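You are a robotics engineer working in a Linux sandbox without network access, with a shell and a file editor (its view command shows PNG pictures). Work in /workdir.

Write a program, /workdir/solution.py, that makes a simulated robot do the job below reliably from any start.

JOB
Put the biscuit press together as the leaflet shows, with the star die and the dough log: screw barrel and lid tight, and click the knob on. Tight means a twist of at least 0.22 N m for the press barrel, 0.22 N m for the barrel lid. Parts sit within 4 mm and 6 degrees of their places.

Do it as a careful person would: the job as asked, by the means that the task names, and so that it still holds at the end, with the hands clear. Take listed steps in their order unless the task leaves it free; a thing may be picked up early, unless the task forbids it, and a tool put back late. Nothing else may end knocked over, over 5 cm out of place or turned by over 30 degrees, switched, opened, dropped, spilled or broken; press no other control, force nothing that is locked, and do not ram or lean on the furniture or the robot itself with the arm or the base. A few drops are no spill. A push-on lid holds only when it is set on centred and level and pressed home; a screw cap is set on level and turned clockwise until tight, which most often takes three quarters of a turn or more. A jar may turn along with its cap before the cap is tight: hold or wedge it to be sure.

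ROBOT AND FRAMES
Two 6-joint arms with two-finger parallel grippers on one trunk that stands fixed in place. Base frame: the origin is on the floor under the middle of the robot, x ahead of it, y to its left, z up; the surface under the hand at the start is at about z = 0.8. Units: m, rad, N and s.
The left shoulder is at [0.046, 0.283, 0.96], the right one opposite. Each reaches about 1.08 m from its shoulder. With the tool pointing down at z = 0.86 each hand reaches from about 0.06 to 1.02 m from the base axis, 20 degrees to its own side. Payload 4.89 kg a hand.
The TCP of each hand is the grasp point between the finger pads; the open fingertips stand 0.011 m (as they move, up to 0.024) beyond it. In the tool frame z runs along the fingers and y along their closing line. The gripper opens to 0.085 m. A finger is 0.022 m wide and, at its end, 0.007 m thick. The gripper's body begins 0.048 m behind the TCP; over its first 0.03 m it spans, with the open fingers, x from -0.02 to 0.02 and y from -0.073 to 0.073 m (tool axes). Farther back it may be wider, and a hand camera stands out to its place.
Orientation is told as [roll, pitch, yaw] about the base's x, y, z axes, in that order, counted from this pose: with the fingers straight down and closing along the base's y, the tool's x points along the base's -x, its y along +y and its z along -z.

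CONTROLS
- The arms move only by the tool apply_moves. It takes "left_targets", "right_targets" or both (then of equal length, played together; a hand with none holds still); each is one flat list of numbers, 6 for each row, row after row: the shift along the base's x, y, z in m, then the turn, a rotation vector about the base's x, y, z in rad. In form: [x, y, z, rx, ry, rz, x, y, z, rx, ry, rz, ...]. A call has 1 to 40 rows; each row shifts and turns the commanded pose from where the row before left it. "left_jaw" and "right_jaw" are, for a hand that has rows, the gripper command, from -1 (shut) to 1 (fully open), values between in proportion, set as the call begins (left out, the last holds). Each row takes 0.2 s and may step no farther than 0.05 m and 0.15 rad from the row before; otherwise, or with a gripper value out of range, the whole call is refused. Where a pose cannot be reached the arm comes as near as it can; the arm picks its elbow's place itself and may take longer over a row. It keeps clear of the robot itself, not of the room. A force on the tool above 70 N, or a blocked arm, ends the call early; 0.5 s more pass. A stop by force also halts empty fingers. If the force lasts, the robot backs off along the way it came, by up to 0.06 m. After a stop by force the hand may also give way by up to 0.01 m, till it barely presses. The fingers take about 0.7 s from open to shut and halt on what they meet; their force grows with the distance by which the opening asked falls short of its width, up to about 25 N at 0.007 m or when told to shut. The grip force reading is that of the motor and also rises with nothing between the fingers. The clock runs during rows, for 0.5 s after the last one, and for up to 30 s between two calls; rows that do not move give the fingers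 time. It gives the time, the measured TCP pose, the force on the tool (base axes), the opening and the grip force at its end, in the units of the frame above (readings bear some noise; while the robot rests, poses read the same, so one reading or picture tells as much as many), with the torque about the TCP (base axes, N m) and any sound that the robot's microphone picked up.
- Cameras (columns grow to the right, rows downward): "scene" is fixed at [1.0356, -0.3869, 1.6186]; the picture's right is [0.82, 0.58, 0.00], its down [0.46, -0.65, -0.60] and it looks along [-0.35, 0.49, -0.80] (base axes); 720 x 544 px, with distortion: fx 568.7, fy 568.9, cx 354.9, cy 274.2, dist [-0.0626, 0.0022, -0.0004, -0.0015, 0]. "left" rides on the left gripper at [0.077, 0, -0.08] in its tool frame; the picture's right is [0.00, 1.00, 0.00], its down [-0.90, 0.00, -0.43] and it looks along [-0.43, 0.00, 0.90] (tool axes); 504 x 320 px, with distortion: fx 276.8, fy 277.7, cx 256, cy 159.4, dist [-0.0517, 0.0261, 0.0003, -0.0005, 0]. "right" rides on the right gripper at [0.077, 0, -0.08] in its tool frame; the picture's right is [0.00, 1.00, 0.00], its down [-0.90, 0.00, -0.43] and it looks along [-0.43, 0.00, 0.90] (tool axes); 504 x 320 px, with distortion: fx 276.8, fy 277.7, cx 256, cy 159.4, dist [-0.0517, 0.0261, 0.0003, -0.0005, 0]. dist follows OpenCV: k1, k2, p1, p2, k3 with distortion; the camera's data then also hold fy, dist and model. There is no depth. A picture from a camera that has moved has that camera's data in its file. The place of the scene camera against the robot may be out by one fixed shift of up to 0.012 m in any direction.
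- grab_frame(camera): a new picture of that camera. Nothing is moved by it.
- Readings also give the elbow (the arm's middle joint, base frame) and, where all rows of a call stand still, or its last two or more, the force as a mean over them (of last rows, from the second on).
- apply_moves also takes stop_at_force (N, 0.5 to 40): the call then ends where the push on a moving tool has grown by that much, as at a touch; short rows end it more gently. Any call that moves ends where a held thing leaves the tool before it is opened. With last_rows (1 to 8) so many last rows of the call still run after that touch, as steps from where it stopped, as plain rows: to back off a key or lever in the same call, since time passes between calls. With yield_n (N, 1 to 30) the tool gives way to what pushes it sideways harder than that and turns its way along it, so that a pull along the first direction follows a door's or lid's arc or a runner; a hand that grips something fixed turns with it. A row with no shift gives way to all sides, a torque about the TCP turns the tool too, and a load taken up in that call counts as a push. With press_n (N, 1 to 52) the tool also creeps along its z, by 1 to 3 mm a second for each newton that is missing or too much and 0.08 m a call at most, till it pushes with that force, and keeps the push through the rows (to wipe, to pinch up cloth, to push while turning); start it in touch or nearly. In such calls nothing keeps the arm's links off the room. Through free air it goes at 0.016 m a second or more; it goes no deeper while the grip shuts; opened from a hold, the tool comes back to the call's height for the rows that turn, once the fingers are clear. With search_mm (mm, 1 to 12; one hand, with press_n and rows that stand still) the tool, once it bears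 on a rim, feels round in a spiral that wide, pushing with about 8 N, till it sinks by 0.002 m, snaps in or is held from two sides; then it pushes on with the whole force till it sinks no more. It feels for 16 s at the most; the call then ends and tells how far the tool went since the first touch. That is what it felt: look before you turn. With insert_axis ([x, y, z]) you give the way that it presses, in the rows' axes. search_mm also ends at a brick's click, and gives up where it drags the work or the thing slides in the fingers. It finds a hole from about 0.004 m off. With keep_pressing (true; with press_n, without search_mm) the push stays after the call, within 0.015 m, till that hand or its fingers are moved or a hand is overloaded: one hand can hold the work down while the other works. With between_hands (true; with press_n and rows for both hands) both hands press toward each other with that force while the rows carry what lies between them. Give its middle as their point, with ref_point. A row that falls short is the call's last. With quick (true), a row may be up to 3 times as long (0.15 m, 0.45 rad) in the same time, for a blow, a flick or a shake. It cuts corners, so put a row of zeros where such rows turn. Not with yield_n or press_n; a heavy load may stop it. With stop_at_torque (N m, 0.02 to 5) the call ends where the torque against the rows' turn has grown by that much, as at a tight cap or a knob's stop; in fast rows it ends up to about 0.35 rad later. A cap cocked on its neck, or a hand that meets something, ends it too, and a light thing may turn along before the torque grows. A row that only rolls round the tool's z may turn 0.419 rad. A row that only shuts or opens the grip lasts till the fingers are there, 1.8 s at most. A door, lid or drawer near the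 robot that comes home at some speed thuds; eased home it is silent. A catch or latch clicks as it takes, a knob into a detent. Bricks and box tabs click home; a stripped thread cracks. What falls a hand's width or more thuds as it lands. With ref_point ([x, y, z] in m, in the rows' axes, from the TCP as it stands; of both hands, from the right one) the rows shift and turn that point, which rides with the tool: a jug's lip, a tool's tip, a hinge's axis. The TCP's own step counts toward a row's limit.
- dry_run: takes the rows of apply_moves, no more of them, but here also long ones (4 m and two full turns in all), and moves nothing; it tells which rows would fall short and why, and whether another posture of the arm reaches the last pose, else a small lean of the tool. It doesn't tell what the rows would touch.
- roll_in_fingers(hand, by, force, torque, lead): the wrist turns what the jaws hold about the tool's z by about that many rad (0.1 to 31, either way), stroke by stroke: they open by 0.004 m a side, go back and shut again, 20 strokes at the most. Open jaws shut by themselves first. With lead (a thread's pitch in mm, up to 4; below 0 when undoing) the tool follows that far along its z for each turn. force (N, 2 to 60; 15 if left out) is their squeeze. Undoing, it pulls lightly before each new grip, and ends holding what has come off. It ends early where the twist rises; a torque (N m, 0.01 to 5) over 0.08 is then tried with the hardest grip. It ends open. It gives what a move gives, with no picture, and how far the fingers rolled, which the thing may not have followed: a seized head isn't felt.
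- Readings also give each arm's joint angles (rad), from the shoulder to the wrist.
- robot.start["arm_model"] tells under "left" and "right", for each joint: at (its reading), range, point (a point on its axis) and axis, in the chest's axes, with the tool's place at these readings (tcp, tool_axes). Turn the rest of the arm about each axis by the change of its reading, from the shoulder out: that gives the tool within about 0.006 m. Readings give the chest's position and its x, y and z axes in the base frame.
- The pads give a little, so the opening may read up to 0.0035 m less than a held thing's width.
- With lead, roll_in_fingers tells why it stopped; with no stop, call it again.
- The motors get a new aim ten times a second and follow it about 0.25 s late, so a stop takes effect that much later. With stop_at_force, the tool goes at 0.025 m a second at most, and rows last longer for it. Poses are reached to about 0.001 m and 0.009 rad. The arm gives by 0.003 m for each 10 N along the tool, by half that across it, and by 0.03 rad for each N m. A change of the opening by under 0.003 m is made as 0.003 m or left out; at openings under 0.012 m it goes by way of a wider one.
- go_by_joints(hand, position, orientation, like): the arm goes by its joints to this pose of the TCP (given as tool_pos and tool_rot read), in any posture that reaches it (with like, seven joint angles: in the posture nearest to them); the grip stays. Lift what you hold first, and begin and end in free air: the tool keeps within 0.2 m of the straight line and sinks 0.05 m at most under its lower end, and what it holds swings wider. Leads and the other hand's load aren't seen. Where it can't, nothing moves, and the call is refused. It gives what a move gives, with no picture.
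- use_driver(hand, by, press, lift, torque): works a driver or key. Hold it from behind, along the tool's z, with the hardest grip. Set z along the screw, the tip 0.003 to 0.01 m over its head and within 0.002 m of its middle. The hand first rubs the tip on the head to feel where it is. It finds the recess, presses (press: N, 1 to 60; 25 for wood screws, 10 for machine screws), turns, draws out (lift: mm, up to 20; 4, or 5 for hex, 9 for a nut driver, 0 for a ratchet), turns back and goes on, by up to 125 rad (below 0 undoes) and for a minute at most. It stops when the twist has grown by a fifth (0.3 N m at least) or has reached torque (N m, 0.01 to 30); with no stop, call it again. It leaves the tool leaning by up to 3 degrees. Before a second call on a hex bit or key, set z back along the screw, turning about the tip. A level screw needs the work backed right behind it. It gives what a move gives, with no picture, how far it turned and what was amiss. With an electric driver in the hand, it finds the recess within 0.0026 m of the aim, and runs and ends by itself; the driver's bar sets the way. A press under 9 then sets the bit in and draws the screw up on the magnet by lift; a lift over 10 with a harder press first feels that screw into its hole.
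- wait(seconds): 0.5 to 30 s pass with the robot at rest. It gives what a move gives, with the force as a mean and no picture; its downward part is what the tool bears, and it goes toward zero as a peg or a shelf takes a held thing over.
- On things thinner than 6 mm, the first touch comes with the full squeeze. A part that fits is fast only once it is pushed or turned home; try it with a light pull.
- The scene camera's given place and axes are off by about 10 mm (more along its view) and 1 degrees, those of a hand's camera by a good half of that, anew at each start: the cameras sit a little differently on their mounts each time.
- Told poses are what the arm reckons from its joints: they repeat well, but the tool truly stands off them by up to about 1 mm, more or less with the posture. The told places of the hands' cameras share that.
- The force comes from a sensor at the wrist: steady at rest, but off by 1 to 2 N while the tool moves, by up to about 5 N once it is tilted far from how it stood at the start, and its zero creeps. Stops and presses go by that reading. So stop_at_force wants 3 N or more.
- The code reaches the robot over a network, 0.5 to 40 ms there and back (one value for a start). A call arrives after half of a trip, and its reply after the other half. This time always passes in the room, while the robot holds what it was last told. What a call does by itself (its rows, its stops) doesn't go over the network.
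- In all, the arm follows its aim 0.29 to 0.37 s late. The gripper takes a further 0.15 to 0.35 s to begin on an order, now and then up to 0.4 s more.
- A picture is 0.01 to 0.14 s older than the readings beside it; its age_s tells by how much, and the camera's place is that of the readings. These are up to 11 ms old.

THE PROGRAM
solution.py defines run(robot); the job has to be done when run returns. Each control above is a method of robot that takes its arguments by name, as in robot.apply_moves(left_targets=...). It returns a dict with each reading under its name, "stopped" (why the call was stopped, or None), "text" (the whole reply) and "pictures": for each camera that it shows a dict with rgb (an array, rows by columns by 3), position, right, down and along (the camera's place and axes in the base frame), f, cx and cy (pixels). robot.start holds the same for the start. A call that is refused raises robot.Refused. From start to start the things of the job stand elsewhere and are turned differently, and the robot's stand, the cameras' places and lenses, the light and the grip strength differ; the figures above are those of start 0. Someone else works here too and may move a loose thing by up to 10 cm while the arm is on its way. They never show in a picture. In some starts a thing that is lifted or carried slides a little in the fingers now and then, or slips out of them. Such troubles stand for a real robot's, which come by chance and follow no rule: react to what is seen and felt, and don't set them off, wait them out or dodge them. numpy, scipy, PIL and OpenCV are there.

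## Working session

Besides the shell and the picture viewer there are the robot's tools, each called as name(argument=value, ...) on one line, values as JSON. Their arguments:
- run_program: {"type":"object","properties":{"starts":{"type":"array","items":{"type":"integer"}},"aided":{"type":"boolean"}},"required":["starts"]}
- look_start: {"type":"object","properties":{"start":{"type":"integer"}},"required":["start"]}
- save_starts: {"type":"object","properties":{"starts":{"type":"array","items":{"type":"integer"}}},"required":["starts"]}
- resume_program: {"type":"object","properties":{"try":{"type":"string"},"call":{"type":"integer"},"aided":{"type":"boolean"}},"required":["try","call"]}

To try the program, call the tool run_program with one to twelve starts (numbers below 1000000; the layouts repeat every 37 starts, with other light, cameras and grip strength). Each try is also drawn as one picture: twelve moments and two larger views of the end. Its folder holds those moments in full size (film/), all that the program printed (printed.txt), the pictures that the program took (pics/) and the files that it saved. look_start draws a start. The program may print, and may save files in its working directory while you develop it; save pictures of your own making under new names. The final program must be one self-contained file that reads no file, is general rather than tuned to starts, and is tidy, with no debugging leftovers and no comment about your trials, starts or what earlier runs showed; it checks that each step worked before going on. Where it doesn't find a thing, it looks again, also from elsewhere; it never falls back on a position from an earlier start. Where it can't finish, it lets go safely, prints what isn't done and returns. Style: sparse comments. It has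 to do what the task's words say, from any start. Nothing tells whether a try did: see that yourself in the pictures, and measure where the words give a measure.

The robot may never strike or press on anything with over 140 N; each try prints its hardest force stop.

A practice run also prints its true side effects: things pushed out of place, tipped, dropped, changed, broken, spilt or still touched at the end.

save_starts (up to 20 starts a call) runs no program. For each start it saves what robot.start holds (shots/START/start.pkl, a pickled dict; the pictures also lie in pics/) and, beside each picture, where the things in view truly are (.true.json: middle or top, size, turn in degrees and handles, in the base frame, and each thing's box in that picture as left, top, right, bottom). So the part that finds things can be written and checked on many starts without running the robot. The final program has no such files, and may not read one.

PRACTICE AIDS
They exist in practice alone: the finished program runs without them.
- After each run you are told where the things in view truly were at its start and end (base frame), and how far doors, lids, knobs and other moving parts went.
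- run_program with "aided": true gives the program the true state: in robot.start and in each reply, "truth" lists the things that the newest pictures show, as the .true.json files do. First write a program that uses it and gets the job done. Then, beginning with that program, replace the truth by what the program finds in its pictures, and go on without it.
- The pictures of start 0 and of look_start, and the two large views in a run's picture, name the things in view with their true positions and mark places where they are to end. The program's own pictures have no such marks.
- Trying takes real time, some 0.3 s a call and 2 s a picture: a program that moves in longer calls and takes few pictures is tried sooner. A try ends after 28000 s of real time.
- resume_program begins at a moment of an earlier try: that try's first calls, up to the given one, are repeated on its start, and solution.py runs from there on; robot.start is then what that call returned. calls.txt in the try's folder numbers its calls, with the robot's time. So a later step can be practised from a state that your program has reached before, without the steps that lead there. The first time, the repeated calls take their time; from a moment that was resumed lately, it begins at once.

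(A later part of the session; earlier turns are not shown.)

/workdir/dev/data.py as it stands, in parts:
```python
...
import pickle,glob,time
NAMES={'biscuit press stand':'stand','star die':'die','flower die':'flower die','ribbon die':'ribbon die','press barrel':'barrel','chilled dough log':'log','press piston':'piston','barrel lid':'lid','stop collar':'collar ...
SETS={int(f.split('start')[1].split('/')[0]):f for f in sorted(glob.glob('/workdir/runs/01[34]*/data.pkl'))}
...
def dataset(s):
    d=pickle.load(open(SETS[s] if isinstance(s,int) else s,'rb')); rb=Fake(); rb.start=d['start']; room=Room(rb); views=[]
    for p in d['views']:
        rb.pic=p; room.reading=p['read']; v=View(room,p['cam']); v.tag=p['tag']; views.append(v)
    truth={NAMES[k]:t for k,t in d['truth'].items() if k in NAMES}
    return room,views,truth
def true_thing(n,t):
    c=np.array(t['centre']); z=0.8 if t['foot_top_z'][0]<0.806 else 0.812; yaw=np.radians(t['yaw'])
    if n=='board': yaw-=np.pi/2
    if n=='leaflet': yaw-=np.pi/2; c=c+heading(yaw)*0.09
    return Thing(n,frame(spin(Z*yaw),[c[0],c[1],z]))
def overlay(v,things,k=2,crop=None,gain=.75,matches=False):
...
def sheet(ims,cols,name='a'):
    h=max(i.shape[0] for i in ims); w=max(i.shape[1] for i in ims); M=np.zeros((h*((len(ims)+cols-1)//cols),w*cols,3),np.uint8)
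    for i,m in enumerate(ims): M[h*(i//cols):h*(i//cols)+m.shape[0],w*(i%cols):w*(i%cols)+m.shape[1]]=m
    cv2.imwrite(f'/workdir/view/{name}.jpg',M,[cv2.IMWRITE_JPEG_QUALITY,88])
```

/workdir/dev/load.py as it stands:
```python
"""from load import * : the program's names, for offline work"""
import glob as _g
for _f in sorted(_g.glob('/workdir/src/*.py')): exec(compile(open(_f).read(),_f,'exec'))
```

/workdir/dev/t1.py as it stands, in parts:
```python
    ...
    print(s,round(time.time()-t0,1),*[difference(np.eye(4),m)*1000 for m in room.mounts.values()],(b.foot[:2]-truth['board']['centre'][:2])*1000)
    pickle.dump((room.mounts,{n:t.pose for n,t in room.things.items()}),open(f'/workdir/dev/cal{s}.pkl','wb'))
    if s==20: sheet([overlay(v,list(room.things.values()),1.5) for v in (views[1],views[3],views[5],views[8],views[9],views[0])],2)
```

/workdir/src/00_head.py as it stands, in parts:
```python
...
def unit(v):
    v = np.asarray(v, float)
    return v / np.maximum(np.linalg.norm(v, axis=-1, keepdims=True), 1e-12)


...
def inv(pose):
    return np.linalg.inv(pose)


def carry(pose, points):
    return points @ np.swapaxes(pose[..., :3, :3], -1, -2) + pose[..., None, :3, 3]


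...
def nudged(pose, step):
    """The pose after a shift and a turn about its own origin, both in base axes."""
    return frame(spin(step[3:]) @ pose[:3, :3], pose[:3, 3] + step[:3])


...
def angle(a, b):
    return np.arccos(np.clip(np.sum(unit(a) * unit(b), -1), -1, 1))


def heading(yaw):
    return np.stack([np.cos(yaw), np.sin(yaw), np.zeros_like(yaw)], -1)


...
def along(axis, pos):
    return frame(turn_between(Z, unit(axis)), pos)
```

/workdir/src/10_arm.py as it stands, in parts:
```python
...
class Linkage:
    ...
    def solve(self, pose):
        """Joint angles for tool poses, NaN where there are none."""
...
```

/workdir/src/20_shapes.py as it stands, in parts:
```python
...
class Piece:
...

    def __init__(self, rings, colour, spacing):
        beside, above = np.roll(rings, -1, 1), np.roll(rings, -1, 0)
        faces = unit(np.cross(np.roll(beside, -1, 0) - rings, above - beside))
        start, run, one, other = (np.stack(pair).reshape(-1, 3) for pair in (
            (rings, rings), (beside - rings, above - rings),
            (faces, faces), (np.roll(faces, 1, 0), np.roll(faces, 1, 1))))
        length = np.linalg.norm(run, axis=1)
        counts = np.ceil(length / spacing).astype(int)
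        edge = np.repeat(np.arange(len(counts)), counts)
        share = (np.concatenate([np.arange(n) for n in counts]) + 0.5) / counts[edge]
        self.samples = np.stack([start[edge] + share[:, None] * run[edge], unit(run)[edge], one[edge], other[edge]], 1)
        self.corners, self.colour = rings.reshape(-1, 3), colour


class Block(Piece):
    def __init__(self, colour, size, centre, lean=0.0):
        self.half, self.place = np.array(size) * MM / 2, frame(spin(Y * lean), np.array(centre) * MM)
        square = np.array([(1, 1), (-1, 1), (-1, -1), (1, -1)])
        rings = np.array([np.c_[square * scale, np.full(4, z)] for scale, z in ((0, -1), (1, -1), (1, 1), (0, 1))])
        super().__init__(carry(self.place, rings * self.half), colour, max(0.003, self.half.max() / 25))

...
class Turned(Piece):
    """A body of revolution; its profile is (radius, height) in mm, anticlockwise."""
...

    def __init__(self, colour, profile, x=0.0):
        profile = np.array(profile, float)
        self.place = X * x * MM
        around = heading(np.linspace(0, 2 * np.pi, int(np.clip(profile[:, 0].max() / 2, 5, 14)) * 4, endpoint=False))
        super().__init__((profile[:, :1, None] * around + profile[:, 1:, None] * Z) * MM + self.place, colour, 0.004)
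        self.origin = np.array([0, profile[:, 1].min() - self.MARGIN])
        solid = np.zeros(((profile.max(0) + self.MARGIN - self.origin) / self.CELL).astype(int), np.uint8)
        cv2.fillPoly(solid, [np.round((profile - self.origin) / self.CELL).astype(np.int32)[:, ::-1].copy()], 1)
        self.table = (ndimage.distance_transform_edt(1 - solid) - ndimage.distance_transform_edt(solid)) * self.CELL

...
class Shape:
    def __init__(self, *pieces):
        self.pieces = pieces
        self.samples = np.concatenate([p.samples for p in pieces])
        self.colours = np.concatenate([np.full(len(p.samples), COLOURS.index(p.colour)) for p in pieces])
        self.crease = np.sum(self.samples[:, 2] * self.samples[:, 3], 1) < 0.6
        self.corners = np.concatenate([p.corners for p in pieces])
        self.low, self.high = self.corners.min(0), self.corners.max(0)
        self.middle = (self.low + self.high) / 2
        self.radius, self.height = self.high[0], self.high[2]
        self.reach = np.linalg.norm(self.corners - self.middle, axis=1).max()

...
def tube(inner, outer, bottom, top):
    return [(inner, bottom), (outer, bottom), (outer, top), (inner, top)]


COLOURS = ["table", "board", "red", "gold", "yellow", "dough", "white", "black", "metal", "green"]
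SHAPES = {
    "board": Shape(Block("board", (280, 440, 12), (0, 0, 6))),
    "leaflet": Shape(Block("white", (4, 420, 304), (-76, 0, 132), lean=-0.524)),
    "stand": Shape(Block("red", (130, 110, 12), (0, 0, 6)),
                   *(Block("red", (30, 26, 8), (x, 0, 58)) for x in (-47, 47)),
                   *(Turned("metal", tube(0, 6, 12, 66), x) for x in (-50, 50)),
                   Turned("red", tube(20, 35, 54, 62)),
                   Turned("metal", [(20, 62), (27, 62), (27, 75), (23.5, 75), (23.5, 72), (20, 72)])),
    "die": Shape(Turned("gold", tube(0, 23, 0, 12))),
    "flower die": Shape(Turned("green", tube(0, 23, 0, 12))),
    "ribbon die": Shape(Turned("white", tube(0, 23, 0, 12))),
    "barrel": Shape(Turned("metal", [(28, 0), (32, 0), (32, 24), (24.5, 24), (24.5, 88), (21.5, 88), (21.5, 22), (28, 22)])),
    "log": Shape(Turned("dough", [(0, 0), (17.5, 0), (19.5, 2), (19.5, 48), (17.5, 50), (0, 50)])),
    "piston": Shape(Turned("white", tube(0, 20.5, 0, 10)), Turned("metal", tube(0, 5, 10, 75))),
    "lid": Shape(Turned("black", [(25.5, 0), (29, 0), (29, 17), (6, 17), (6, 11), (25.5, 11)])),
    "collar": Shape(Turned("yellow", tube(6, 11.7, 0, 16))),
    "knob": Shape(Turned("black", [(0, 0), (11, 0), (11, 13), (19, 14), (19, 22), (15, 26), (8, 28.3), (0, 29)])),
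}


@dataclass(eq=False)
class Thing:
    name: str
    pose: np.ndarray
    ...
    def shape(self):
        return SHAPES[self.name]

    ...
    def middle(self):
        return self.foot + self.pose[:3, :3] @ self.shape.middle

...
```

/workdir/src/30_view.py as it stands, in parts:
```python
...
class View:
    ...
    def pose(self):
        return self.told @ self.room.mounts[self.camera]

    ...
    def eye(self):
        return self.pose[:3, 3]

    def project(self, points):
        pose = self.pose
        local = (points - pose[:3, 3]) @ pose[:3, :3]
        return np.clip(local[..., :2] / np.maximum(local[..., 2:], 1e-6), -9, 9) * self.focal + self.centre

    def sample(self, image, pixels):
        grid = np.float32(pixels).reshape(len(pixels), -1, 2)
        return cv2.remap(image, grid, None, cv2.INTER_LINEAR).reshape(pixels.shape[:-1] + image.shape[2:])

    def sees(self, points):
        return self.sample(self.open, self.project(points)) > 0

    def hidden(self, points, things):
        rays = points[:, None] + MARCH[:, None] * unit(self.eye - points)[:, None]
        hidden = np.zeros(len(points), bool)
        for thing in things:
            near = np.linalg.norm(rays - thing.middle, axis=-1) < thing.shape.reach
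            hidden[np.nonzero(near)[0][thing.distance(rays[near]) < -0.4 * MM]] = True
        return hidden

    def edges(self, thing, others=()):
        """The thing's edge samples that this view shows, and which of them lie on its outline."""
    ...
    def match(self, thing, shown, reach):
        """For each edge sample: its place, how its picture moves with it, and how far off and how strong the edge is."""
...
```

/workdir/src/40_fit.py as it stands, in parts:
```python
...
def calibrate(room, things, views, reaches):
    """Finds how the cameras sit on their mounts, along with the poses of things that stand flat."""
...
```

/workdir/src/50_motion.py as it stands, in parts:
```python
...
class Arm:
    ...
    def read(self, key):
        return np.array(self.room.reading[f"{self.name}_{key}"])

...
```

```bash
cd /workdir/dev; cat > t2.py <<'E'
from data import *
import sys
room,views,truth=dataset(20); room.mounts,P=pickle.load(open('cal20.pkl','rb'))
room.things={n:Thing(n,p) for n,p in P.items()}
calibrate(room,[t for n,t in room.things.items() if n!='leaflet'],views,[3,2,2])
ims=[]
for n,tag,h in (('stand','stand',85),('barrel','press barrel',85),('piston','press piston',70),('knob','press knob',45)):
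    for v in [v for v in views if v.tag==tag][:3]:
        ims.append(overlay(v,[],255/h,(room.things[n].middle+Z*(.02 if n=='stand' else 0),h)))
sheet(ims,3)
E
python3 t2.py
```

```text
(no output)
```

View /workdir/view/a.jpg

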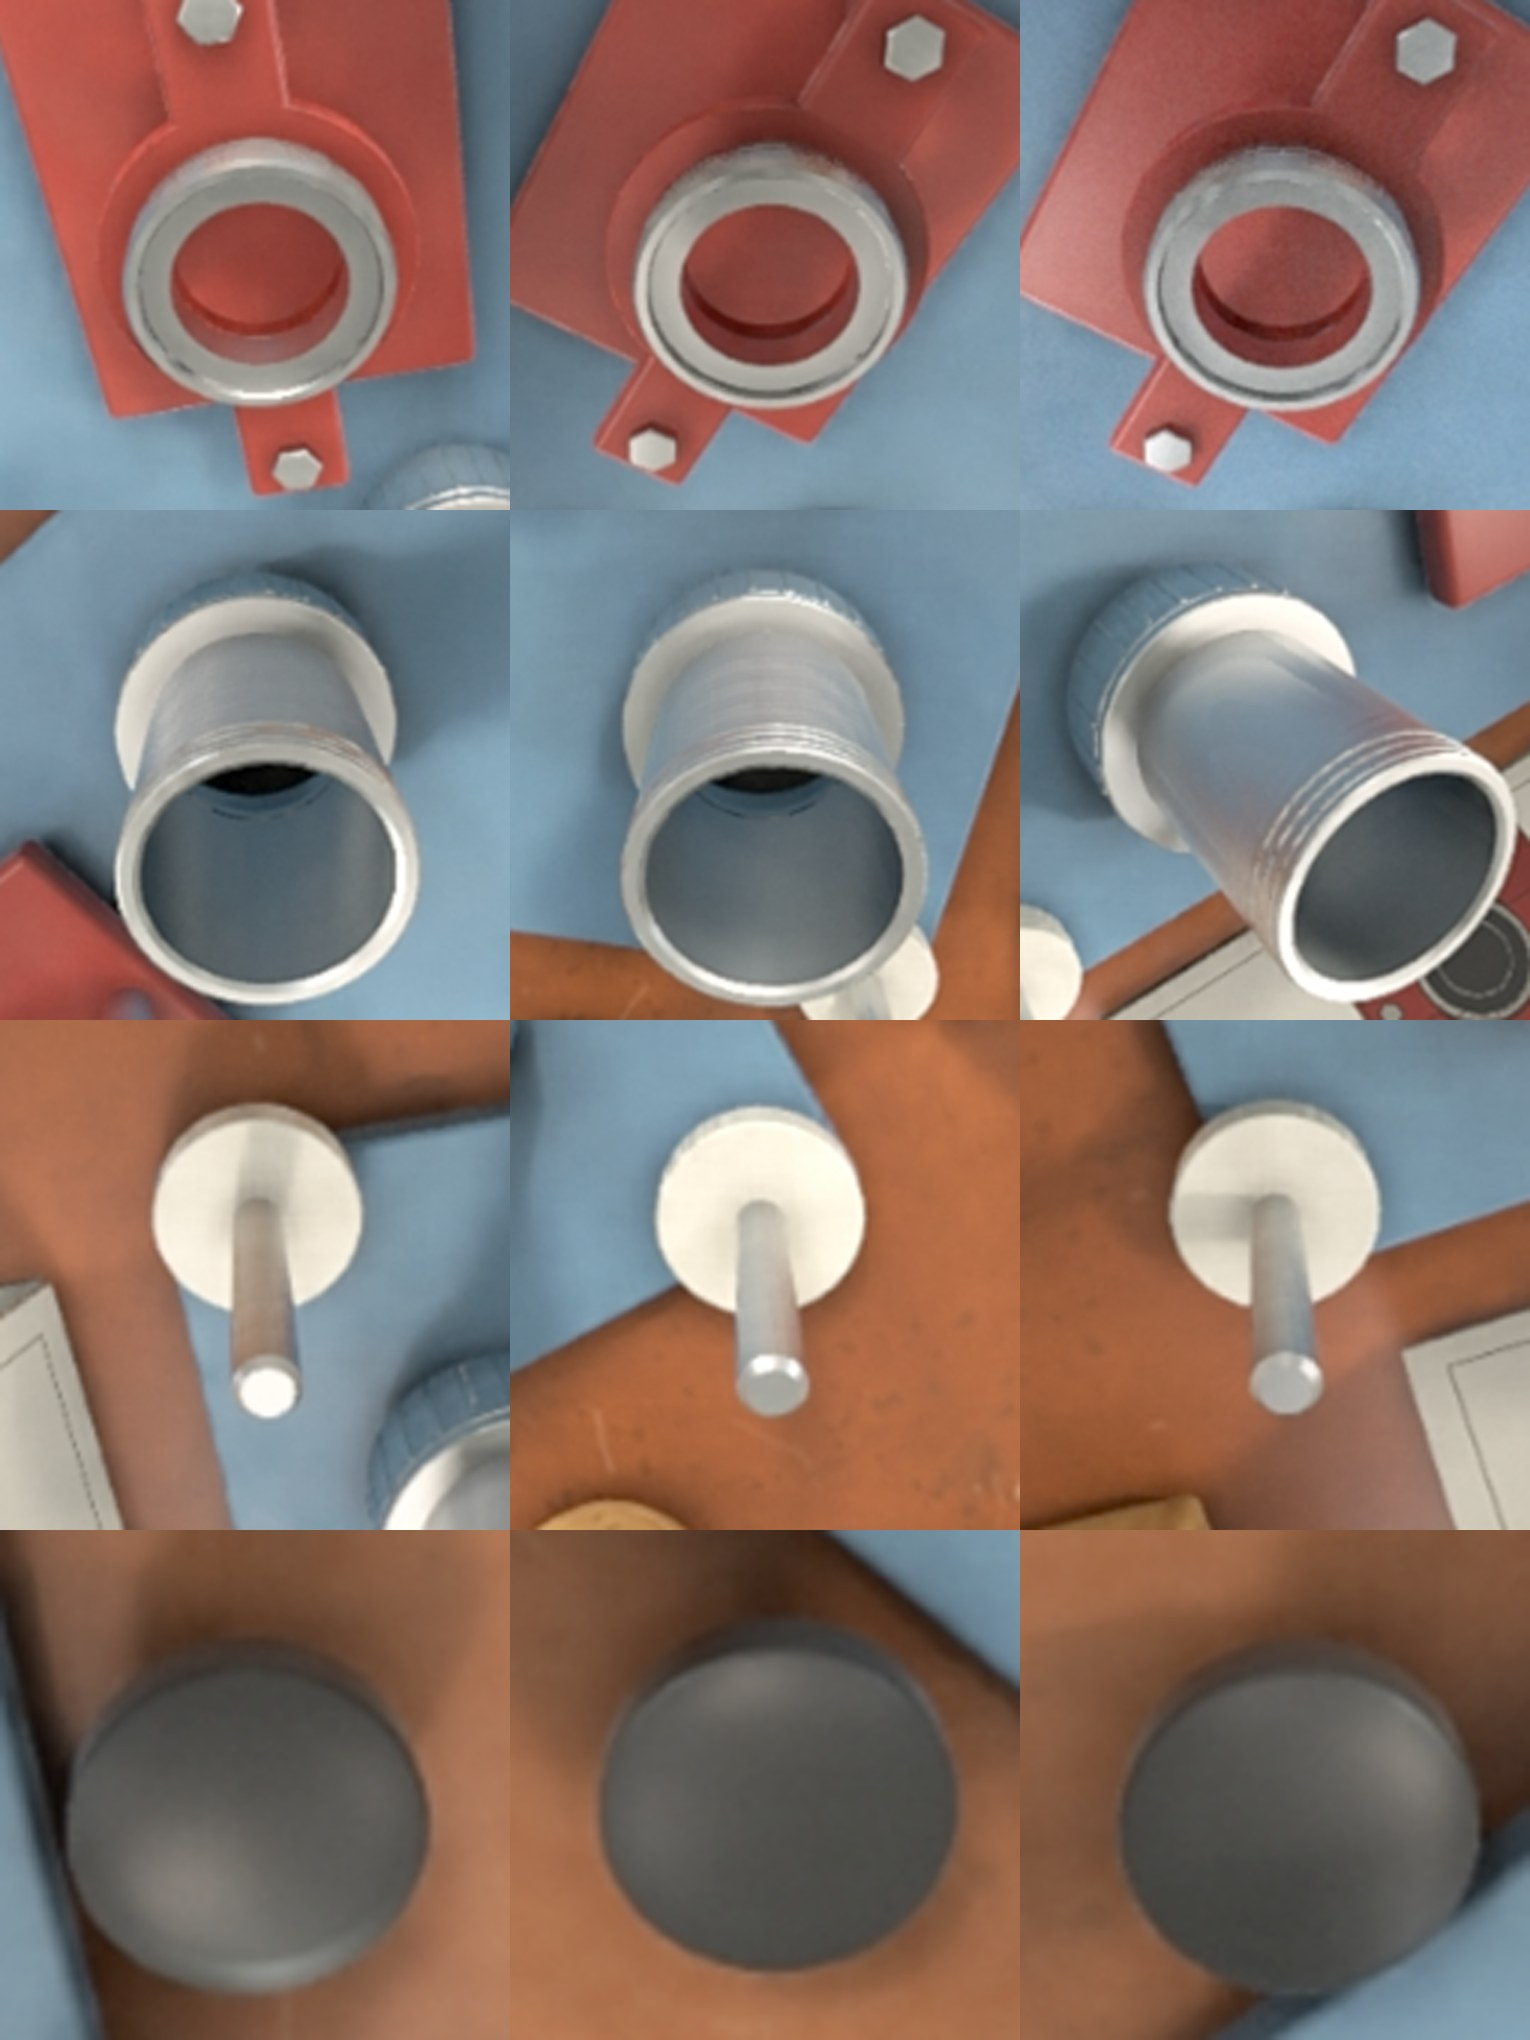

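```bash
cd /workdir/dev; cat > dims.py <<'E'
from data import *
import json,os
B={
'board':(lambda a,b,h:Shape(Block('board',(a,b,h),(0,0,h/2))),dict(a=280,b=440,h=12)),
'leaflet':(lambda w,l,lean,z0:Shape(Block('white',(3,w,l),(-l/2*np.sin(lean/300),0,z0+l/2*np.cos(lean/300)),lean=-lean/300)),dict(w=420,l=304,lean=157,z0=1)),
'stand':(lambda a,b,h,bl,bw,z0,z1,px,pr,hr,hz,rr,ri,ro,rs,zt,zs:Shape(Block('red',(a,b,h),(0,0,h/2)),*(Block('red',(bl-32,bw,z1-z0),(s*(bl+32)/2,0,(z0+z1)/2)) for s in(-1,1)),
   *(Turned('metal',[(0,h),(pr,h),(pr,z1-1),(hr,z1-1),(hr,hz),(0,hz)],s*px) for s in(-1,1)),Turned('red',tube(ri+1,rr,z0,z1)),Turned('metal',[(ri,z1),(ro,z1),(ro,zt),(rs,zt),(rs,zs),(ri,zs)])),
   dict(a=130,b=110,h=12,bl=62,bw=26,z0=54,z1=62,px=52,pr=6,hr=6,hz=66,rr=35,ri=17.5,ro=27.5,rs=24,zt=75,zs=72)),
'die':(lambda r,h:Shape(Turned('gold',tube(0,r,0,h))),dict(r=23,h=12)),
'flower die':(lambda r,h:Shape(Turned('green',tube(0,r,0,h))),dict(r=23,h=12)),
'ribbon die':(lambda r,h:Shape(Turned('white',tube(0,r,0,h))),dict(r=23,h=12)),
'barrel':(lambda ri,ro,zs,zt,rt,h,rb,rr:Shape(Turned('metal',[(ri,0),(ro,0),(ro,zs),(rt,zt),(rr,h),(rb,h),(rb,20),(ri,20)])),dict(ri=28,ro=32,zs=24,zt=25,rt=24.5,h=88,rb=21.5,rr=24.6)),
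'log':(lambda r,c,h:Shape(Turned('dough',[(0,0),(r-c,0),(r,c),(r,h-c),(r-c,h),(0,h)])),dict(r=19.5,c=2,h=50)),
'piston':(lambda r,t,rr,h,c:Shape(Turned('white',tube(0,r,0,t)),Turned('metal',[(0,t),(rr,t),(rr,h-c),(rr-c,h),(0,h)])),dict(r=20.5,t=10,rr=5,h=75,c=1)),
'lid':(lambda r,h,ri:Shape(Turned('black',[(25.5,0),(r,0),(r,h),(ri,h),(ri,11),(25.5,11)])),dict(r=29,h=17,ri=6)),
'collar':(lambda r,h,ri:Shape(Turned('yellow',tube(ri,r,0,h))),dict(r=11.7,h=16,ri=6)),
'knob':(lambda rn,z0,z1,r,z2,z3,h:Shape(Turned('black',[(0,0),(rn,0),(rn,z0),(r,z1),(r,z2),(13,z3),(6,h-.5),(0,h)])),dict(rn=11,z0=13,z1=14,r=19,z2=22,z3=26.5,h=29)),
}
if os.path.exists('dims.json'):
    for n,d in json.load(open('dims.json')).items(): B[n][1].update({k:v for k,v in d.items() if k in B[n][1]})
TIGHT={('board','a'):.01,('board','b'):.01,('board','h'):.01}
def support(t,views,others):
    a=[]
    for v in views:
        sh,_=v.edges(t,others)
        if len(sh)>5: _,_,o,w=v.match(t,sh,2); a.append(w*np.exp(-o*o))
    return np.concatenate(a).mean() if a else 0
def init(s):
    room,views,truth=dataset(s)
    if s==34: truth.pop('piston')
    room.things={n:true_thing(n,t) for n,t in truth.items() if t['tilt']<3}
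    if os.path.exists(f'pose{s}.pkl'):
        room.mounts,P=pickle.load(open(f'pose{s}.pkl','rb')); room.things={n:Thing(n,p) for n,p in P.items()}; return room,views,truth
    room.mounts,_=pickle.load(open(f'cal{s}.pkl','rb'))
    calibrate(room,[t for n,t in room.things.items() if n!='leaflet'],views[1:],[3,2,2])
    fit(room.things['leaflet'],views[1:],[8,5,3,2],FLAT)
    for n,t in truth.items():
        if t['tilt']>=3:
            c=np.array(t['centre']); vs=sorted(views[1:],key=lambda v:np.linalg.norm(v.eye-c)+(not v.sees(c[None])[0]))[:6]; best=[]
            for az in np.radians(range(0,360,20)):
                ax=heading(az)*np.sin(np.radians(t['tilt']))+Z*np.cos(np.radians(t['tilt']))
                th=fit(Thing(n,along(ax,c-ax*SHAPES[n].middle[2])),vs,[8,5,3,2,2],np.array([.001]*3+[.2]*3)); best.append((support(th,vs,[]),th))
            sc,th=max(best,key=lambda b:b[0]); room.things[n]=th; print(s,n,round(sc,2),t['tilt'],np.degrees(angle(th.axis,Z)).round(1),((th.middle-c)*1000).round(1))
    return room,views,truth
if __name__=='__main__':
  for it in range(4):
    keys=[(n,k) for n in B for k in B[n][1]]; D={}
    for n,(f,p) in B.items():
        p.update({k:v+1e-3*np.random.rand() for k,v in p.items()})
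        SHAPES[n]=f(**p); D[n]=np.stack([(f(**dict(p,**{k:p[k]+1e-7})).samples[:,0]-SHAPES[n].samples[:,0])/1e-7 for k in p],1)
    HH=np.zeros((len(keys),)*2); bb=np.zeros(len(keys)); res={n:[] for n in B}
    for s in SETS:
        room,views,truth=init(s); things=list(room.things.values()); cams=list(room.mounts)
        slack=np.concatenate([[.01]*3+[.02]*3]*3+[[.0003]*3+[.0005]*3]*len(views)+[FLAT if truth[t.name]['tilt']<3 else LOOSE for t in things]); N=len(slack)
        H=np.zeros((N+len(keys),)*2); b=np.zeros(N+len(keys))
        for (vi,v),(ti,t) in product(enumerate(views),enumerate(things)):
            if vi==0 and t.name not in('board','leaflet','stand'): continue
            sh,_=v.edges(t,[o for o in things if o is not t])
            if len(sh)<6: continue
            P,r,o,w=v.match(t,sh,2); rot=v.pose[:3,:3]; cam=-np.c_[r@rot,np.cross(P-v.eye,r)@rot]
            J=np.c_[cam,cam,r,np.cross(P-t.foot,r),np.einsum('nkj,nj->nk',D[t.name][sh],r@t.pose[:3,:3])]
            ix=np.r_[6*cams.index(v.camera)+np.arange(6),18+6*vi+np.arange(6),18+6*len(views)+6*ti+np.arange(6),[N+i for i,k in enumerate(keys) if k[0]==t.name]]
            res[t.name].append(w*np.exp(-o*o)); w=w/(1+(o/.6)**2); H[np.ix_(ix,ix)]+=(J.T*w)@J; b[ix]+=(J.T*w)@o
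        A=np.linalg.inv(H[:N,:N]+np.diag(slack**-2.)); HH+=H[N:,N:]-H[N:,:N]@A@H[:N,N:]; bb+=b[N:]-H[N:,:N]@A@b[:N]; st=(A@b[:N]).reshape(-1,6)
        for c,x in zip(cams,st): room.mounts[c]=room.mounts[c]@nudged(np.eye(4),x)
        for t,x in zip(things,st[-len(things):]): t.pose=nudged(t.pose,x)
        pickle.dump((room.mounts,{n:t.pose for n,t in room.things.items()}),open(f'pose{s}.pkl','wb'))
    step=np.linalg.solve(HH+np.diag([TIGHT.get(k,1.)**-2 for k in keys]),bb)
    for (n,k),x in zip(keys,step): B[n][1][k]+=1.3*x*((n,k) not in TIGHT)
  json.dump({n:B[n][1] for n in B},open('dims.json','w'))
  for n in B: print(n,'%.2f'%np.concatenate(res[n]).mean(),' '.join('%s=%.2f(%+.2f)'%(k,v,step[keys.index((n,k))]) for k,v in B[n][1].items()))
E
time python3 dims.py; python3 dims.py | tail -12
```

```text
2 die 0.44 28 30.0 [-1.5  1.2 -0.2]
2 barrel 0.42 97 97.0 [-0.2 -0.2 -0. ]
13 die 0.57 24 26.1 [-0.6  0.3  0.4]
13 barrel 0.37 97 96.5 [ 0.2  0.1 -0.1]
14 collar 0.52 90 90.4 [-0.9  1.5  1.3]
14 barrel 0.43 104 104.3 [-0.3 -0.4 -0.2]
16 barrel 0.32 97 96.3 [-0.1 -1.   0.3]
21 barrel 0.35 97 96.8 [-0.  -0.9  0. ]
21 knob 0.33 64 63.8 [1.4 0.  0.9]
22 piston 0.56 26 26.2 [-1.1  1.3  1.5]
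22 collar 0.61 50 48.5 [-1.5  0.7  0.8]
22 barrel 0.36 99 99.3 [-0.6  1.1 -0.1]
24 piston 0.43 103 105.4 [-0.3  0.1 -0.1]
24 barrel 0.46 100 100.2 [-0.4 -0.1  0.5]
3 piston 0.57 25 24.8 [-0.3 -0.6  2. ]
3 barrel 0.32 97 97.2 [ 0.4 -0.4  0.2]
31 log 0.59 90 91.4 [0.5 0.6 1.1]
31 barrel 0.41 97 97.5 [ 0.2 -0.3 -0.3]
8 piston 0.49 103 104.4 [0.2 1.3 0.3]
8 barrel 0.44 97 95.9 [-0.7  0.7 -0.5]Traceback (most recent call last):
  File "/workdir/dev/dims.py", line 50, in <module>
    SHAPES[n]=f(**p); D[n]=np.stack([(f(**dict(p,**{k:p[k]+1e-7})).samples[:,0]-SHAPES[n].samples[:,0])/1e-7 for k in p],1)
                                      ~~~~~~~~~~~~~~~~~~~~~~~~~~~~~~~~~~~~~~~~~^~~~~~~~~~~~~~~~~~~~~~~
ValueError: operands could not be broadcast together with shapes (712,3) (708,3) 

real	1m10.805s
user	1m19.786s
sys	0m2.895s
Traceback (most recent call last):
  File "/workdir/dev/dims.py", line 50, in <module>
    SHAPES[n]=f(**p); D[n]=np.stack([(f(**dict(p,**{k:p[k]+1e-7})).samples[:,0]-SHAPES[n].samples[:,0])/1e-7 for k in p],1)
                                      ~~~~~~~~~~~~~~~~~~~~~~~~~~~~~~~~~~~~~~~~~^~~~~~~~~~~~~~~~~~~~~~~
ValueError: operands could not be broadcast together with shapes (700,3) (704,3) 
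```

```bash
cd /workdir/dev; sed -i 's|max(0.003, self.half.max() / 25)|max(0.003, self.half.max() * 0.042)|' ../src/20_shapes.py; export OMP_NUM_THREADS=1 OPENBLAS_NUM_THREADS=1; time python3 dims.py; python3 dims.py | tail -12
```

```text
board 0.65 a=280.00(-0.04) b=440.00(-0.01) h=12.00(-0.09)
leaflet 0.57 w=421.14(+0.02) l=302.27(-0.08) lean=159.23(-0.20) z0=4.68(+0.15)
stand 0.40 a=129.50(-0.07) b=109.46(-0.03) h=12.71(+0.04) bl=61.58(-0.01) bw=23.33(-0.14) z0=53.68(-0.04) z1=60.79(-0.07) px=52.30(+0.02) pr=5.90(+0.02) hr=5.29(-0.01) hz=64.77(-0.03) rr=33.94(-0.06) ri=17.72(+0.01) ro=26.58(-0.05) rs=24.28(+0.04) zt=74.51(-0.03) zs=72.14(-0.01)
die 0.58 r=22.62(-0.01) h=11.56(-0.01)
flower die 0.53 r=22.59(-0.01) h=11.83(-0.00)
ribbon die 0.57 r=22.90(-0.00) h=11.61(-0.01)
barrel 0.40 ri=28.27(+0.05) ro=32.10(-0.01) zs=25.30(+0.21) zt=25.85(+0.11) rt=24.53(-0.01) h=87.81(-0.03) rb=21.13(-0.03) rr=24.55(+0.00)
log 0.57 r=19.55(+0.00) c=2.08(-0.01) h=50.57(-0.02)
piston 0.54 r=20.26(-0.00) t=11.27(+0.03) rr=4.87(+0.00) h=74.33(-0.10) c=0.76(-0.08)
lid 0.50 r=29.01(+0.01) h=16.41(-0.04) ri=5.59(-0.02)
collar 0.61 r=11.98(+0.00) h=15.77(-0.01) ri=5.54(-0.00)
knob 0.50 rn=10.68(-0.01) z0=15.65(+0.11) z1=15.68(+0.00) r=18.80(+0.00) z2=24.75(+0.02) z3=27.73(+0.09) h=29.57(-0.03)
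board 0.65 a=280.00(-0.05) b=440.00(-0.01) h=12.01(-0.09)
leaflet 0.67 w=421.11(-0.02) l=301.85(-0.12) lean=157.84(-0.07) z0=4.70(+0.00)
stand 0.41 a=129.35(-0.02) b=109.41(-0.01) h=12.75(+0.00) bl=61.58(+0.00) bw=23.22(-0.01) z0=53.59(-0.01) z1=60.68(-0.01) px=52.32(-0.00) pr=6.05(+0.03) hr=5.28(+0.00) hz=64.71(-0.00) rr=33.86(-0.01) ri=17.73(-0.00) ro=26.52(-0.00) rs=24.46(+0.03) zt=74.42(-0.02) zs=72.16(+0.01)
die 0.58 r=22.61(-0.00) h=11.52(-0.01)
flower die 0.54 r=22.59(+0.00) h=11.81(-0.00)
ribbon die 0.58 r=22.89(-0.00) h=11.57(-0.00)
barrel 0.41 ri=28.44(+0.02) ro=32.08(-0.00) zs=25.78(+0.05) zt=26.21(+0.06) rt=24.51(+0.00) h=87.77(+0.00) rb=21.08(-0.01) rr=24.57(+0.00)
log 0.59 r=19.56(+0.00) c=2.07(+0.01) h=50.51(+0.00)
piston 0.56 r=20.26(-0.00) t=11.27(-0.00) rr=4.87(-0.01) h=74.05(-0.01) c=0.55(-0.02)
lid 0.51 r=29.03(-0.00) h=16.32(-0.01) ri=5.56(-0.00)
collar 0.62 r=11.99(-0.00) h=15.73(-0.00) ri=5.55(-0.00)
knob 0.53 rn=10.70(+0.00) z0=16.11(+0.11) z1=15.72(+0.01) r=18.81(+0.00) z2=24.70(-0.01) z3=28.08(+0.03) h=29.76(+0.01)
real	1m13.237s
user	1m15.729s
sys	0m0.762s
```

```bash
cd /workdir; python3 - <<'E'
p='src/20_shapes.py'; s=open(p).read()
a=s.index('SHAPES = {'); b=s.index('@dataclass')
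s=s[:a]+'''SHAPES = {
    "board": Shape(Block("board", (280, 440, 12), (0, 0, 6))),
    "leaflet": Shape(Block("white", (3, 421, 302), (-75.8, 0, 135.3), lean=-0.526)),
    "stand": Shape(Block("red", (129.4, 109.4, 12.6), (0, 0, 6.3)),
                   *(Block("red", (29.6, 23.2, 7), (x, 0, 57.2)) for x in (-46.8, 46.8)),
                   *(Turned("metal", tube(0, 5.4, 12.6, 64.7), x) for x in (-52.3, 52.3)),
                   Turned("red", tube(18.7, 33.9, 53.7, 60.7)),
                   Turned("metal", [(17.7, 60.7), (26.5, 60.7), (26.5, 74.5), (24.2, 74.5), (24.2, 72.1), (17.7, 72.1)])),
    "die": Shape(Turned("gold", tube(0, 22.6, 0, 11.6))),
    "flower die": Shape(Turned("green", tube(0, 22.6, 0, 11.8))),
    "ribbon die": Shape(Turned("white", tube(0, 22.9, 0, 11.6))),
    "barrel": Shape(Turned("metal", [(28.4, 0), (32.1, 0), (32.1, 25.8), (24.5, 26.2), (24.5, 87.8), (21.1, 87.8),
                                     (21.1, 22), (28.4, 22)])),
    "log": Shape(Turned("dough", [(0, 0), (17.5, 0), (19.5, 2), (19.5, 48.4), (17.5, 50.4), (0, 50.4)])),
    "piston": Shape(Turned("white", tube(0, 20.3, 0, 11.3)), Turned("metal", tube(0, 4.8, 11.3, 74))),
    "lid": Shape(Turned("black", [(25.5, 0), (29, 0), (29, 16.4), (5.6, 16.4), (5.6, 11), (25.5, 11)])),
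    "collar": Shape(Turned("yellow", tube(5.6, 12, 0, 15.8))),
    "knob": Shape(Turned("black", [(5.5, 0), (10.7, 0), (10.7, 15), (18.8, 15.8), (18.8, 24.7), (13, 27.8), (6, 29.2),
                                   (0, 29.6), (0, 11), (5.5, 11)])),
}


'''+s[b:]
open(p,'w').write(s)
E
cd dev; cat > col.py <<'E'
from data import *
rng=np.random.default_rng(0); out=[]
for s in SETS:
    room,views,truth=dataset(s); room.mounts,P=pickle.load(open(f'pose{s}.pkl','rb')); things=[Thing(n,p) for n,p in P.items()]; T={t.name:t for t in things}
    for vi,v in enumerate(views):
        def add(c,n,pts):
            if len(pts)==0: return
            ok=v.sees(pts)&~v.hidden(pts,things)
            for d in np.r_[np.eye(3)[:2],-np.eye(3)[:2]] if c in('table','board') or n=='stand' and c=='red' else []: ok&=~v.hidden(pts+d*.003,things)
            if ok.sum(): out.append((s,vi,v.camera,c,n,v.sample(v.rgb,v.project(pts[ok]))))
        b=T['board']
        add('board','board',carry(b.pose,rng.uniform((-.137,-.217,.012),(.137,.217,.012),(300,3))))
        p=rng.uniform((-.16,-.24,0),(.25,.24,0),(600,3)); p=p[(np.abs(p[:,0])>.143)|(np.abs(p[:,1])>.223)&(p[:,0]>.05)]; p=carry(b.pose,p); add('table','table',p[p[:,0]<1.02])
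        p=carry(T['stand'].pose,rng.uniform((-.06,-.05,.0126),(.06,.05,.0126),(100,3))); add('red','stand',p)
        for t in things:
            if t.name in('board','leaflet'): continue
            S=t.shape.samples; tow=unit((v.eye-t.foot)@t.pose[:3,:3]-S[:,0]); f=np.einsum('nkj,nj->kn',S[:,2:],tow).min(0)>.3; f&=~t.shape.crease
            if 'die' in t.name: f&=np.hypot(S[:,0,0],S[:,0,1])>.017
            if t.name=='barrel': f&=np.hypot(S[:,0,0],S[:,0,1])>.022
            for c in np.unique(t.shape.colours):
                i=np.flatnonzero(f&(t.shape.colours==c))
                if len(i) and not(t.name=='stand' and COLOURS[c]=='red'): add(COLOURS[c],t.name,carry(t.pose,S[rng.choice(i,min(len(i),100),False),0]))
pickle.dump(out,open('col.pkl','wb'))
np.set_printoptions(precision=0,suppress=True,linewidth=200)
for s in SETS:
    for cam in('scene','left','right'):
        print(s,cam,*[np.median(np.concatenate([o[5] for o in out if o[0]==s and o[2]==cam and o[3]==c]),0) for c in('board','table')],np.array([np.median(o[5][:,1]) for o in out if o[0]==s and o[2]==cam and o[3]=='board'])[:9])
E
python3 col.py | head -24
```

```text
2 scene [ 81. 115. 150.] [127.  76.  51.] [115.]
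2 left [ 82. 110. 139.] [121.  73.  51.] [108. 106. 113. 101. 124.  99. 122. 107. 120.]
2 right [ 73.  98. 123.] [115.  67.  43.] [ 87. 112.  82. 109. 108. 117. 104.  75.  77.]
13 scene [ 75. 100. 118.] [126.  74.  46.] [100.]
13 left [ 81. 110. 130.] [129.  78.  51.] [113. 109. 110. 112. 111. 108.  96.  97. 117.]
13 right [ 82. 113. 136.] [131.  79.  51.] [100. 114. 110. 102. 107. 115. 124. 120. 120.]
14 scene [ 91. 124. 151.] [153.  89.  56.] [124.]
14 left [ 97. 129. 155.] [149.  89.  60.] [130. 130. 132. 118. 137. 113. 120. 123. 141.]
14 right [ 87. 117. 146.] [155.  91.  61.] [119. 138. 115. 126. 121. 124. 118. 111.  85.]
16 scene [109. 139. 162.] [158. 104.  77.] [139.]
16 left [100. 137. 163.] [151.  95.  64.] [143. 138. 145. 140. 137. 139. 130. 140. 135.]
16 right [101. 136. 160.] [163.  98.  65.] [126. 156. 136. 154. 153. 147. 144. 111. 121.]
20 scene [ 85. 116. 140.] [141.  84.  53.] [116.]
20 left [108. 141. 161.] [160.  95.  61.] [145. 152. 140. 150. 136. 134. 124. 140. 137.]
20 right [ 94. 129. 156.] [153.  95.  63.] [107. 143. 127. 130. 148. 138. 141. 114. 116.]
21 scene [109. 137. 156.] [174. 133. 112.] [137.]
21 left [100. 135. 160.] [150.  91.  61.] [135. 126. 132. 138. 140. 125. 136. 143. 138.]
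21 right [ 87. 121. 147.] [149.  91.  59.] [128. 133. 118. 127. 115. 138. 125.  97.  94.]
22 scene [ 81. 105. 127.] [129.  84.  66.] [105.]
22 left [ 91. 125. 154.] [139.  87.  62.] [135. 121. 138. 122. 120. 116. 122. 130. 111.]
22 right [ 95. 129. 159.] [159.  97.  66.] [121. 164. 121. 147. 131. 139. 135. 117. 110.]
24 scene [119. 149. 171.] [162. 118.  93.] [149.]
24 left [124. 167. 203.] [187. 117.  84.] [164. 170. 159. 172. 189. 164. 160. 170. 172.]
24 right [ 89. 116. 139.] [159.  93.  62.] [109. 144.  98. 125. 122. 135. 135. 108. 105.]
```

```bash
cd /workdir/dev; cat > col2.py <<'E'
import pickle,numpy as np,cv2
out=pickle.load(open('col.pkl','rb')); ref={}
for o in out:
    if o[3]=='board' and (o[0],o[2]) not in ref: ref[o[0],o[2]]=np.median(o[5],0)
def feat(rgb,r):
    l=np.log(np.maximum(rgb,0)*(np.array([90,120,146])/r)+12); return np.stack([l[...,0]-l[...,1],l[...,2]-l[...,1],l.mean(-1)],-1)
F={}
for s,vi,cam,c,n,rgb in out: F.setdefault((c,n),[]).append(feat(rgb,ref[s,cam]))
F={k:np.concatenate(v) for k,v in F.items()}
if __name__=='__main__':
  M=np.zeros((2*260*2,7*230,3),np.uint8)
  for i,(k,f) in enumerate(F.items()):
    for j,(a,b,ra,rb) in enumerate(((0,1,(-.7,1.1),(-1.4,.5)),(0,2,(-.7,1.1),(2.8,5.8)))):
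        h=np.histogram2d(f[:,b],f[:,a],(256,226),(rb,ra))[0][::-1]; h=cv2.GaussianBlur(h,(0,0),.8); im=cv2.applyColorMap(np.uint8(255*np.log1p(h/h.max()*300)/np.log(301)),cv2.COLORMAP_INFERNO)
        x0=int(226*.7/1.8); im[:,x0]|=70; im[int(256*(rb[1]-(0 if j==0 else 4.8))/(rb[1]-rb[0]))]|=70
        cv2.putText(im,' '.join(k),(2,250),0,.45,(255,255,255)); y=(i//7)*520+j*260; M[y:y+256,(i%7)*230:(i%7)*230+226]=im
  cv2.imwrite('/workdir/view/a.jpg',M); print(len(F))
E
python3 col2.py
```

```text
14
```

View /workdir/view/a.jpg

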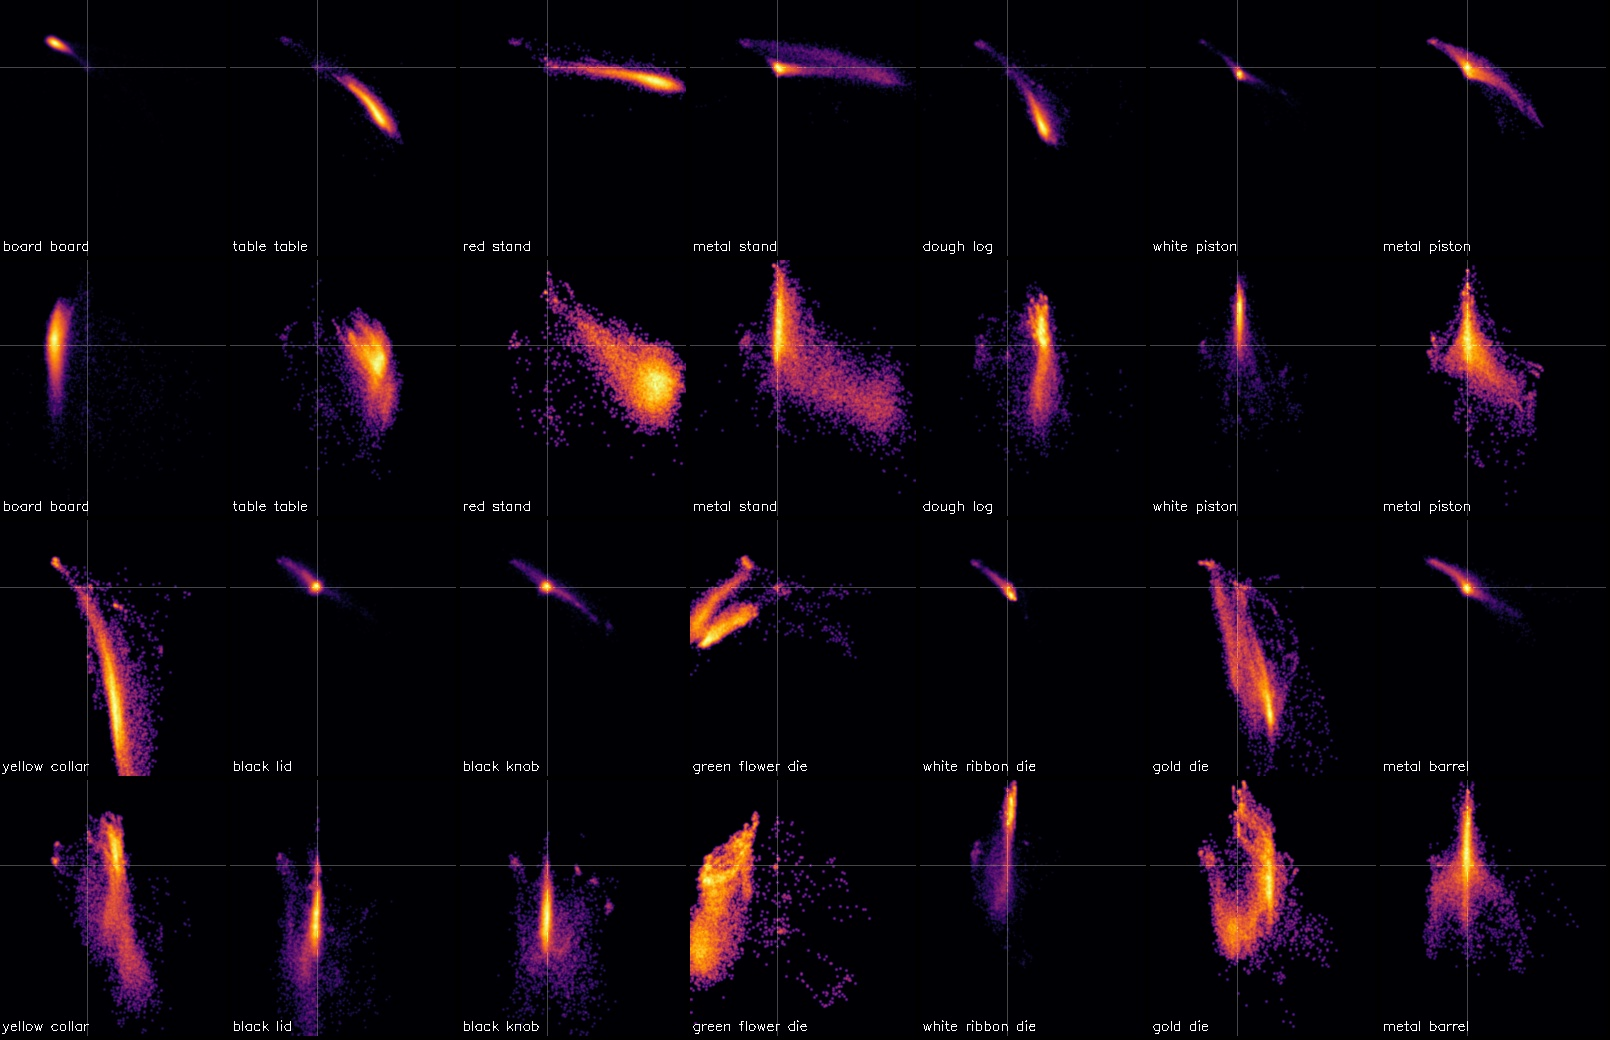

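```bash
cd /workdir/dev; python3 - <<'E'
from col2 import *
np.set_printoptions(precision=2,suppress=True,linewidth=200)
for k,f in F.items():
    h=np.degrees(np.arctan2(-f[:,1],f[:,0]))%360; h[h>300]-=360; s=np.hypot(f[:,0],f[:,1]); q=(2,10,50,90,98)
    print('%-22s'%' '.join(k),np.percentile(h[s>.2],q).round(),np.percentile(s,q),np.percentile(f[:,2],q))
E
cd ..; python3 - <<'E'
import re
p='src/20_shapes.py'; s=open(p).read()
s=s.replace("def __init__(self, rings, colour, spacing)","def __init__(self, rings, spacing)").replace("self.corners, self.colour = rings.reshape(-1, 3), colour","self.corners = rings.reshape(-1, 3)")
s=s.replace("def __init__(self, colour, size, centre","def __init__(self, size, centre").replace("rings * self.half), colour, max","rings * self.half), max")
s=s.replace("def __init__(self, colour, profile","def __init__(self, profile").replace("self.place, colour, 0.004","self.place, 0.004")
s=s.replace('''    def __init__(self, *pieces):
        self.pieces = pieces
''','''    def __init__(self, colour, *pieces):
        self.colour, self.pieces = colour, pieces
''').replace('''        self.colours = np.concatenate([np.full(len(p.samples), COLOURS.index(p.colour)) for p in pieces])
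''','')
a=s.index('COLOURS = ['); b=s.index('@dataclass')
s=s[:a]+'''SHAPES = {
    "board": Shape("blue", Block((280, 440, 12), (0, 0, 6))),
    "leaflet": Shape("grey", Block((3, 421, 302), (-75.8, 0, 135.3), lean=-0.526)),
    "stand": Shape("red", Block((129.4, 109.4, 12.6), (0, 0, 6.3)),
                   *(Block((29.6, 23.2, 7), (x, 0, 57.2)) for x in (-46.8, 46.8)),
                   *(Turned(tube(0, 5.4, 12.6, 64.7), x) for x in (-52.3, 52.3)),
                   Turned(tube(18.7, 33.9, 53.7, 60.7)),
                   Turned([(17.7, 60.7), (26.5, 60.7), (26.5, 74.5), (24.2, 74.5), (24.2, 72.1), (17.7, 72.1)])),
    "die": Shape("yellow", Turned(tube(0, 22.6, 0, 11.6))),
    "flower die": Shape("green", Turned(tube(0, 22.6, 0, 11.8))),
    "ribbon die": Shape("white", Turned(tube(0, 22.9, 0, 11.6))),
    "barrel": Shape("grey", Turned([(28.4, 0), (32.1, 0), (32.1, 25.8), (24.5, 26.2), (24.5, 87.8), (21.1, 87.8),
                                    (21.1, 22), (28.4, 22)])),
    "log": Shape("tan", Turned([(0, 0), (17.5, 0), (19.5, 2), (19.5, 48.4), (17.5, 50.4), (0, 50.4)])),
    "piston": Shape("white", Turned(tube(0, 20.3, 0, 11.3)), Turned(tube(0, 4.8, 11.3, 74))),
    "lid": Shape("black", Turned([(25.5, 0), (29, 0), (29, 16.4), (5.6, 16.4), (5.6, 11), (25.5, 11)])),
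    "collar": Shape("yellow", Turned(tube(5.6, 12, 0, 15.8))),
    "knob": Shape("black", Turned([(5.5, 0), (10.7, 0), (10.7, 15), (18.8, 15.8), (18.8, 24.7), (13, 27.8), (6, 29.2),
                                   (0, 29.6), (0, 11), (5.5, 11)])),
}


'''+s[b:]
open(p,'w').write(s)
E
```

```text
board board            [209. 212. 215. 218. 221.] [0.19 0.26 0.31 0.35 0.37] [4.23 4.56 4.85 5.07 5.19]
table table            [23. 29. 35. 39. 40.] [0.25 0.37 0.56 0.66 0.73] [4.01 4.28 4.62 4.87 5.  ]
red stand              [-1.  3.  6.  9. 10.] [0.15 0.46 0.82 0.96 1.02] [3.96 4.13 4.4  4.8  5.09]
metal stand            [-31. -14.   3.   9. 218.] [0.01 0.01 0.06 0.7  0.9 ] [3.9  4.15 4.83 5.3  5.54]
dough log              [42. 51. 57. 60. 62.] [0.17 0.35 0.5  0.57 0.63] [3.97 4.26 4.89 5.15 5.27]
white piston           [ 23.  27.  38. 215. 218.] [0.02 0.03 0.05 0.09 0.31] [4.23 4.74 5.14 5.33 5.44]
metal piston           [ 10.  20.  31. 215. 224.] [0.01 0.02 0.06 0.27 0.52] [4.04 4.38 4.76 5.1  5.41]
yellow collar          [56. 70. 76. 79. 89.] [0.14 0.41 0.88 1.26 1.6 ] [3.39 3.76 4.76 5.12 5.26]
black lid              [ 17.  30. 216. 224. 233.] [0.   0.01 0.03 0.15 0.3 ] [2.98 3.66 4.1  4.43 4.77]
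black knob             [ 12.  22.  31. 219. 226.] [0.   0.01 0.03 0.18 0.37] [3.41 3.79 4.15 4.45 4.73]
green flower die       [135. 141. 148. 171. 214.] [0.25 0.33 0.58 0.72 0.79] [3.54 3.74 4.47 4.96 5.17]
white ribbon die       [ 50. 209. 214. 219. 223.] [0.   0.02 0.06 0.1  0.27] [4.32 4.64 5.39 5.6  5.7 ]
gold die               [ 58.  71.  76.  96. 211.] [0.07 0.22 0.73 0.99 1.1 ] [3.8  3.98 4.53 5.2  5.52]
metal barrel           [  5.  26. 215. 221. 226.] [0.   0.01 0.04 0.22 0.35] [4.03 4.39 4.83 5.28 5.49]
```

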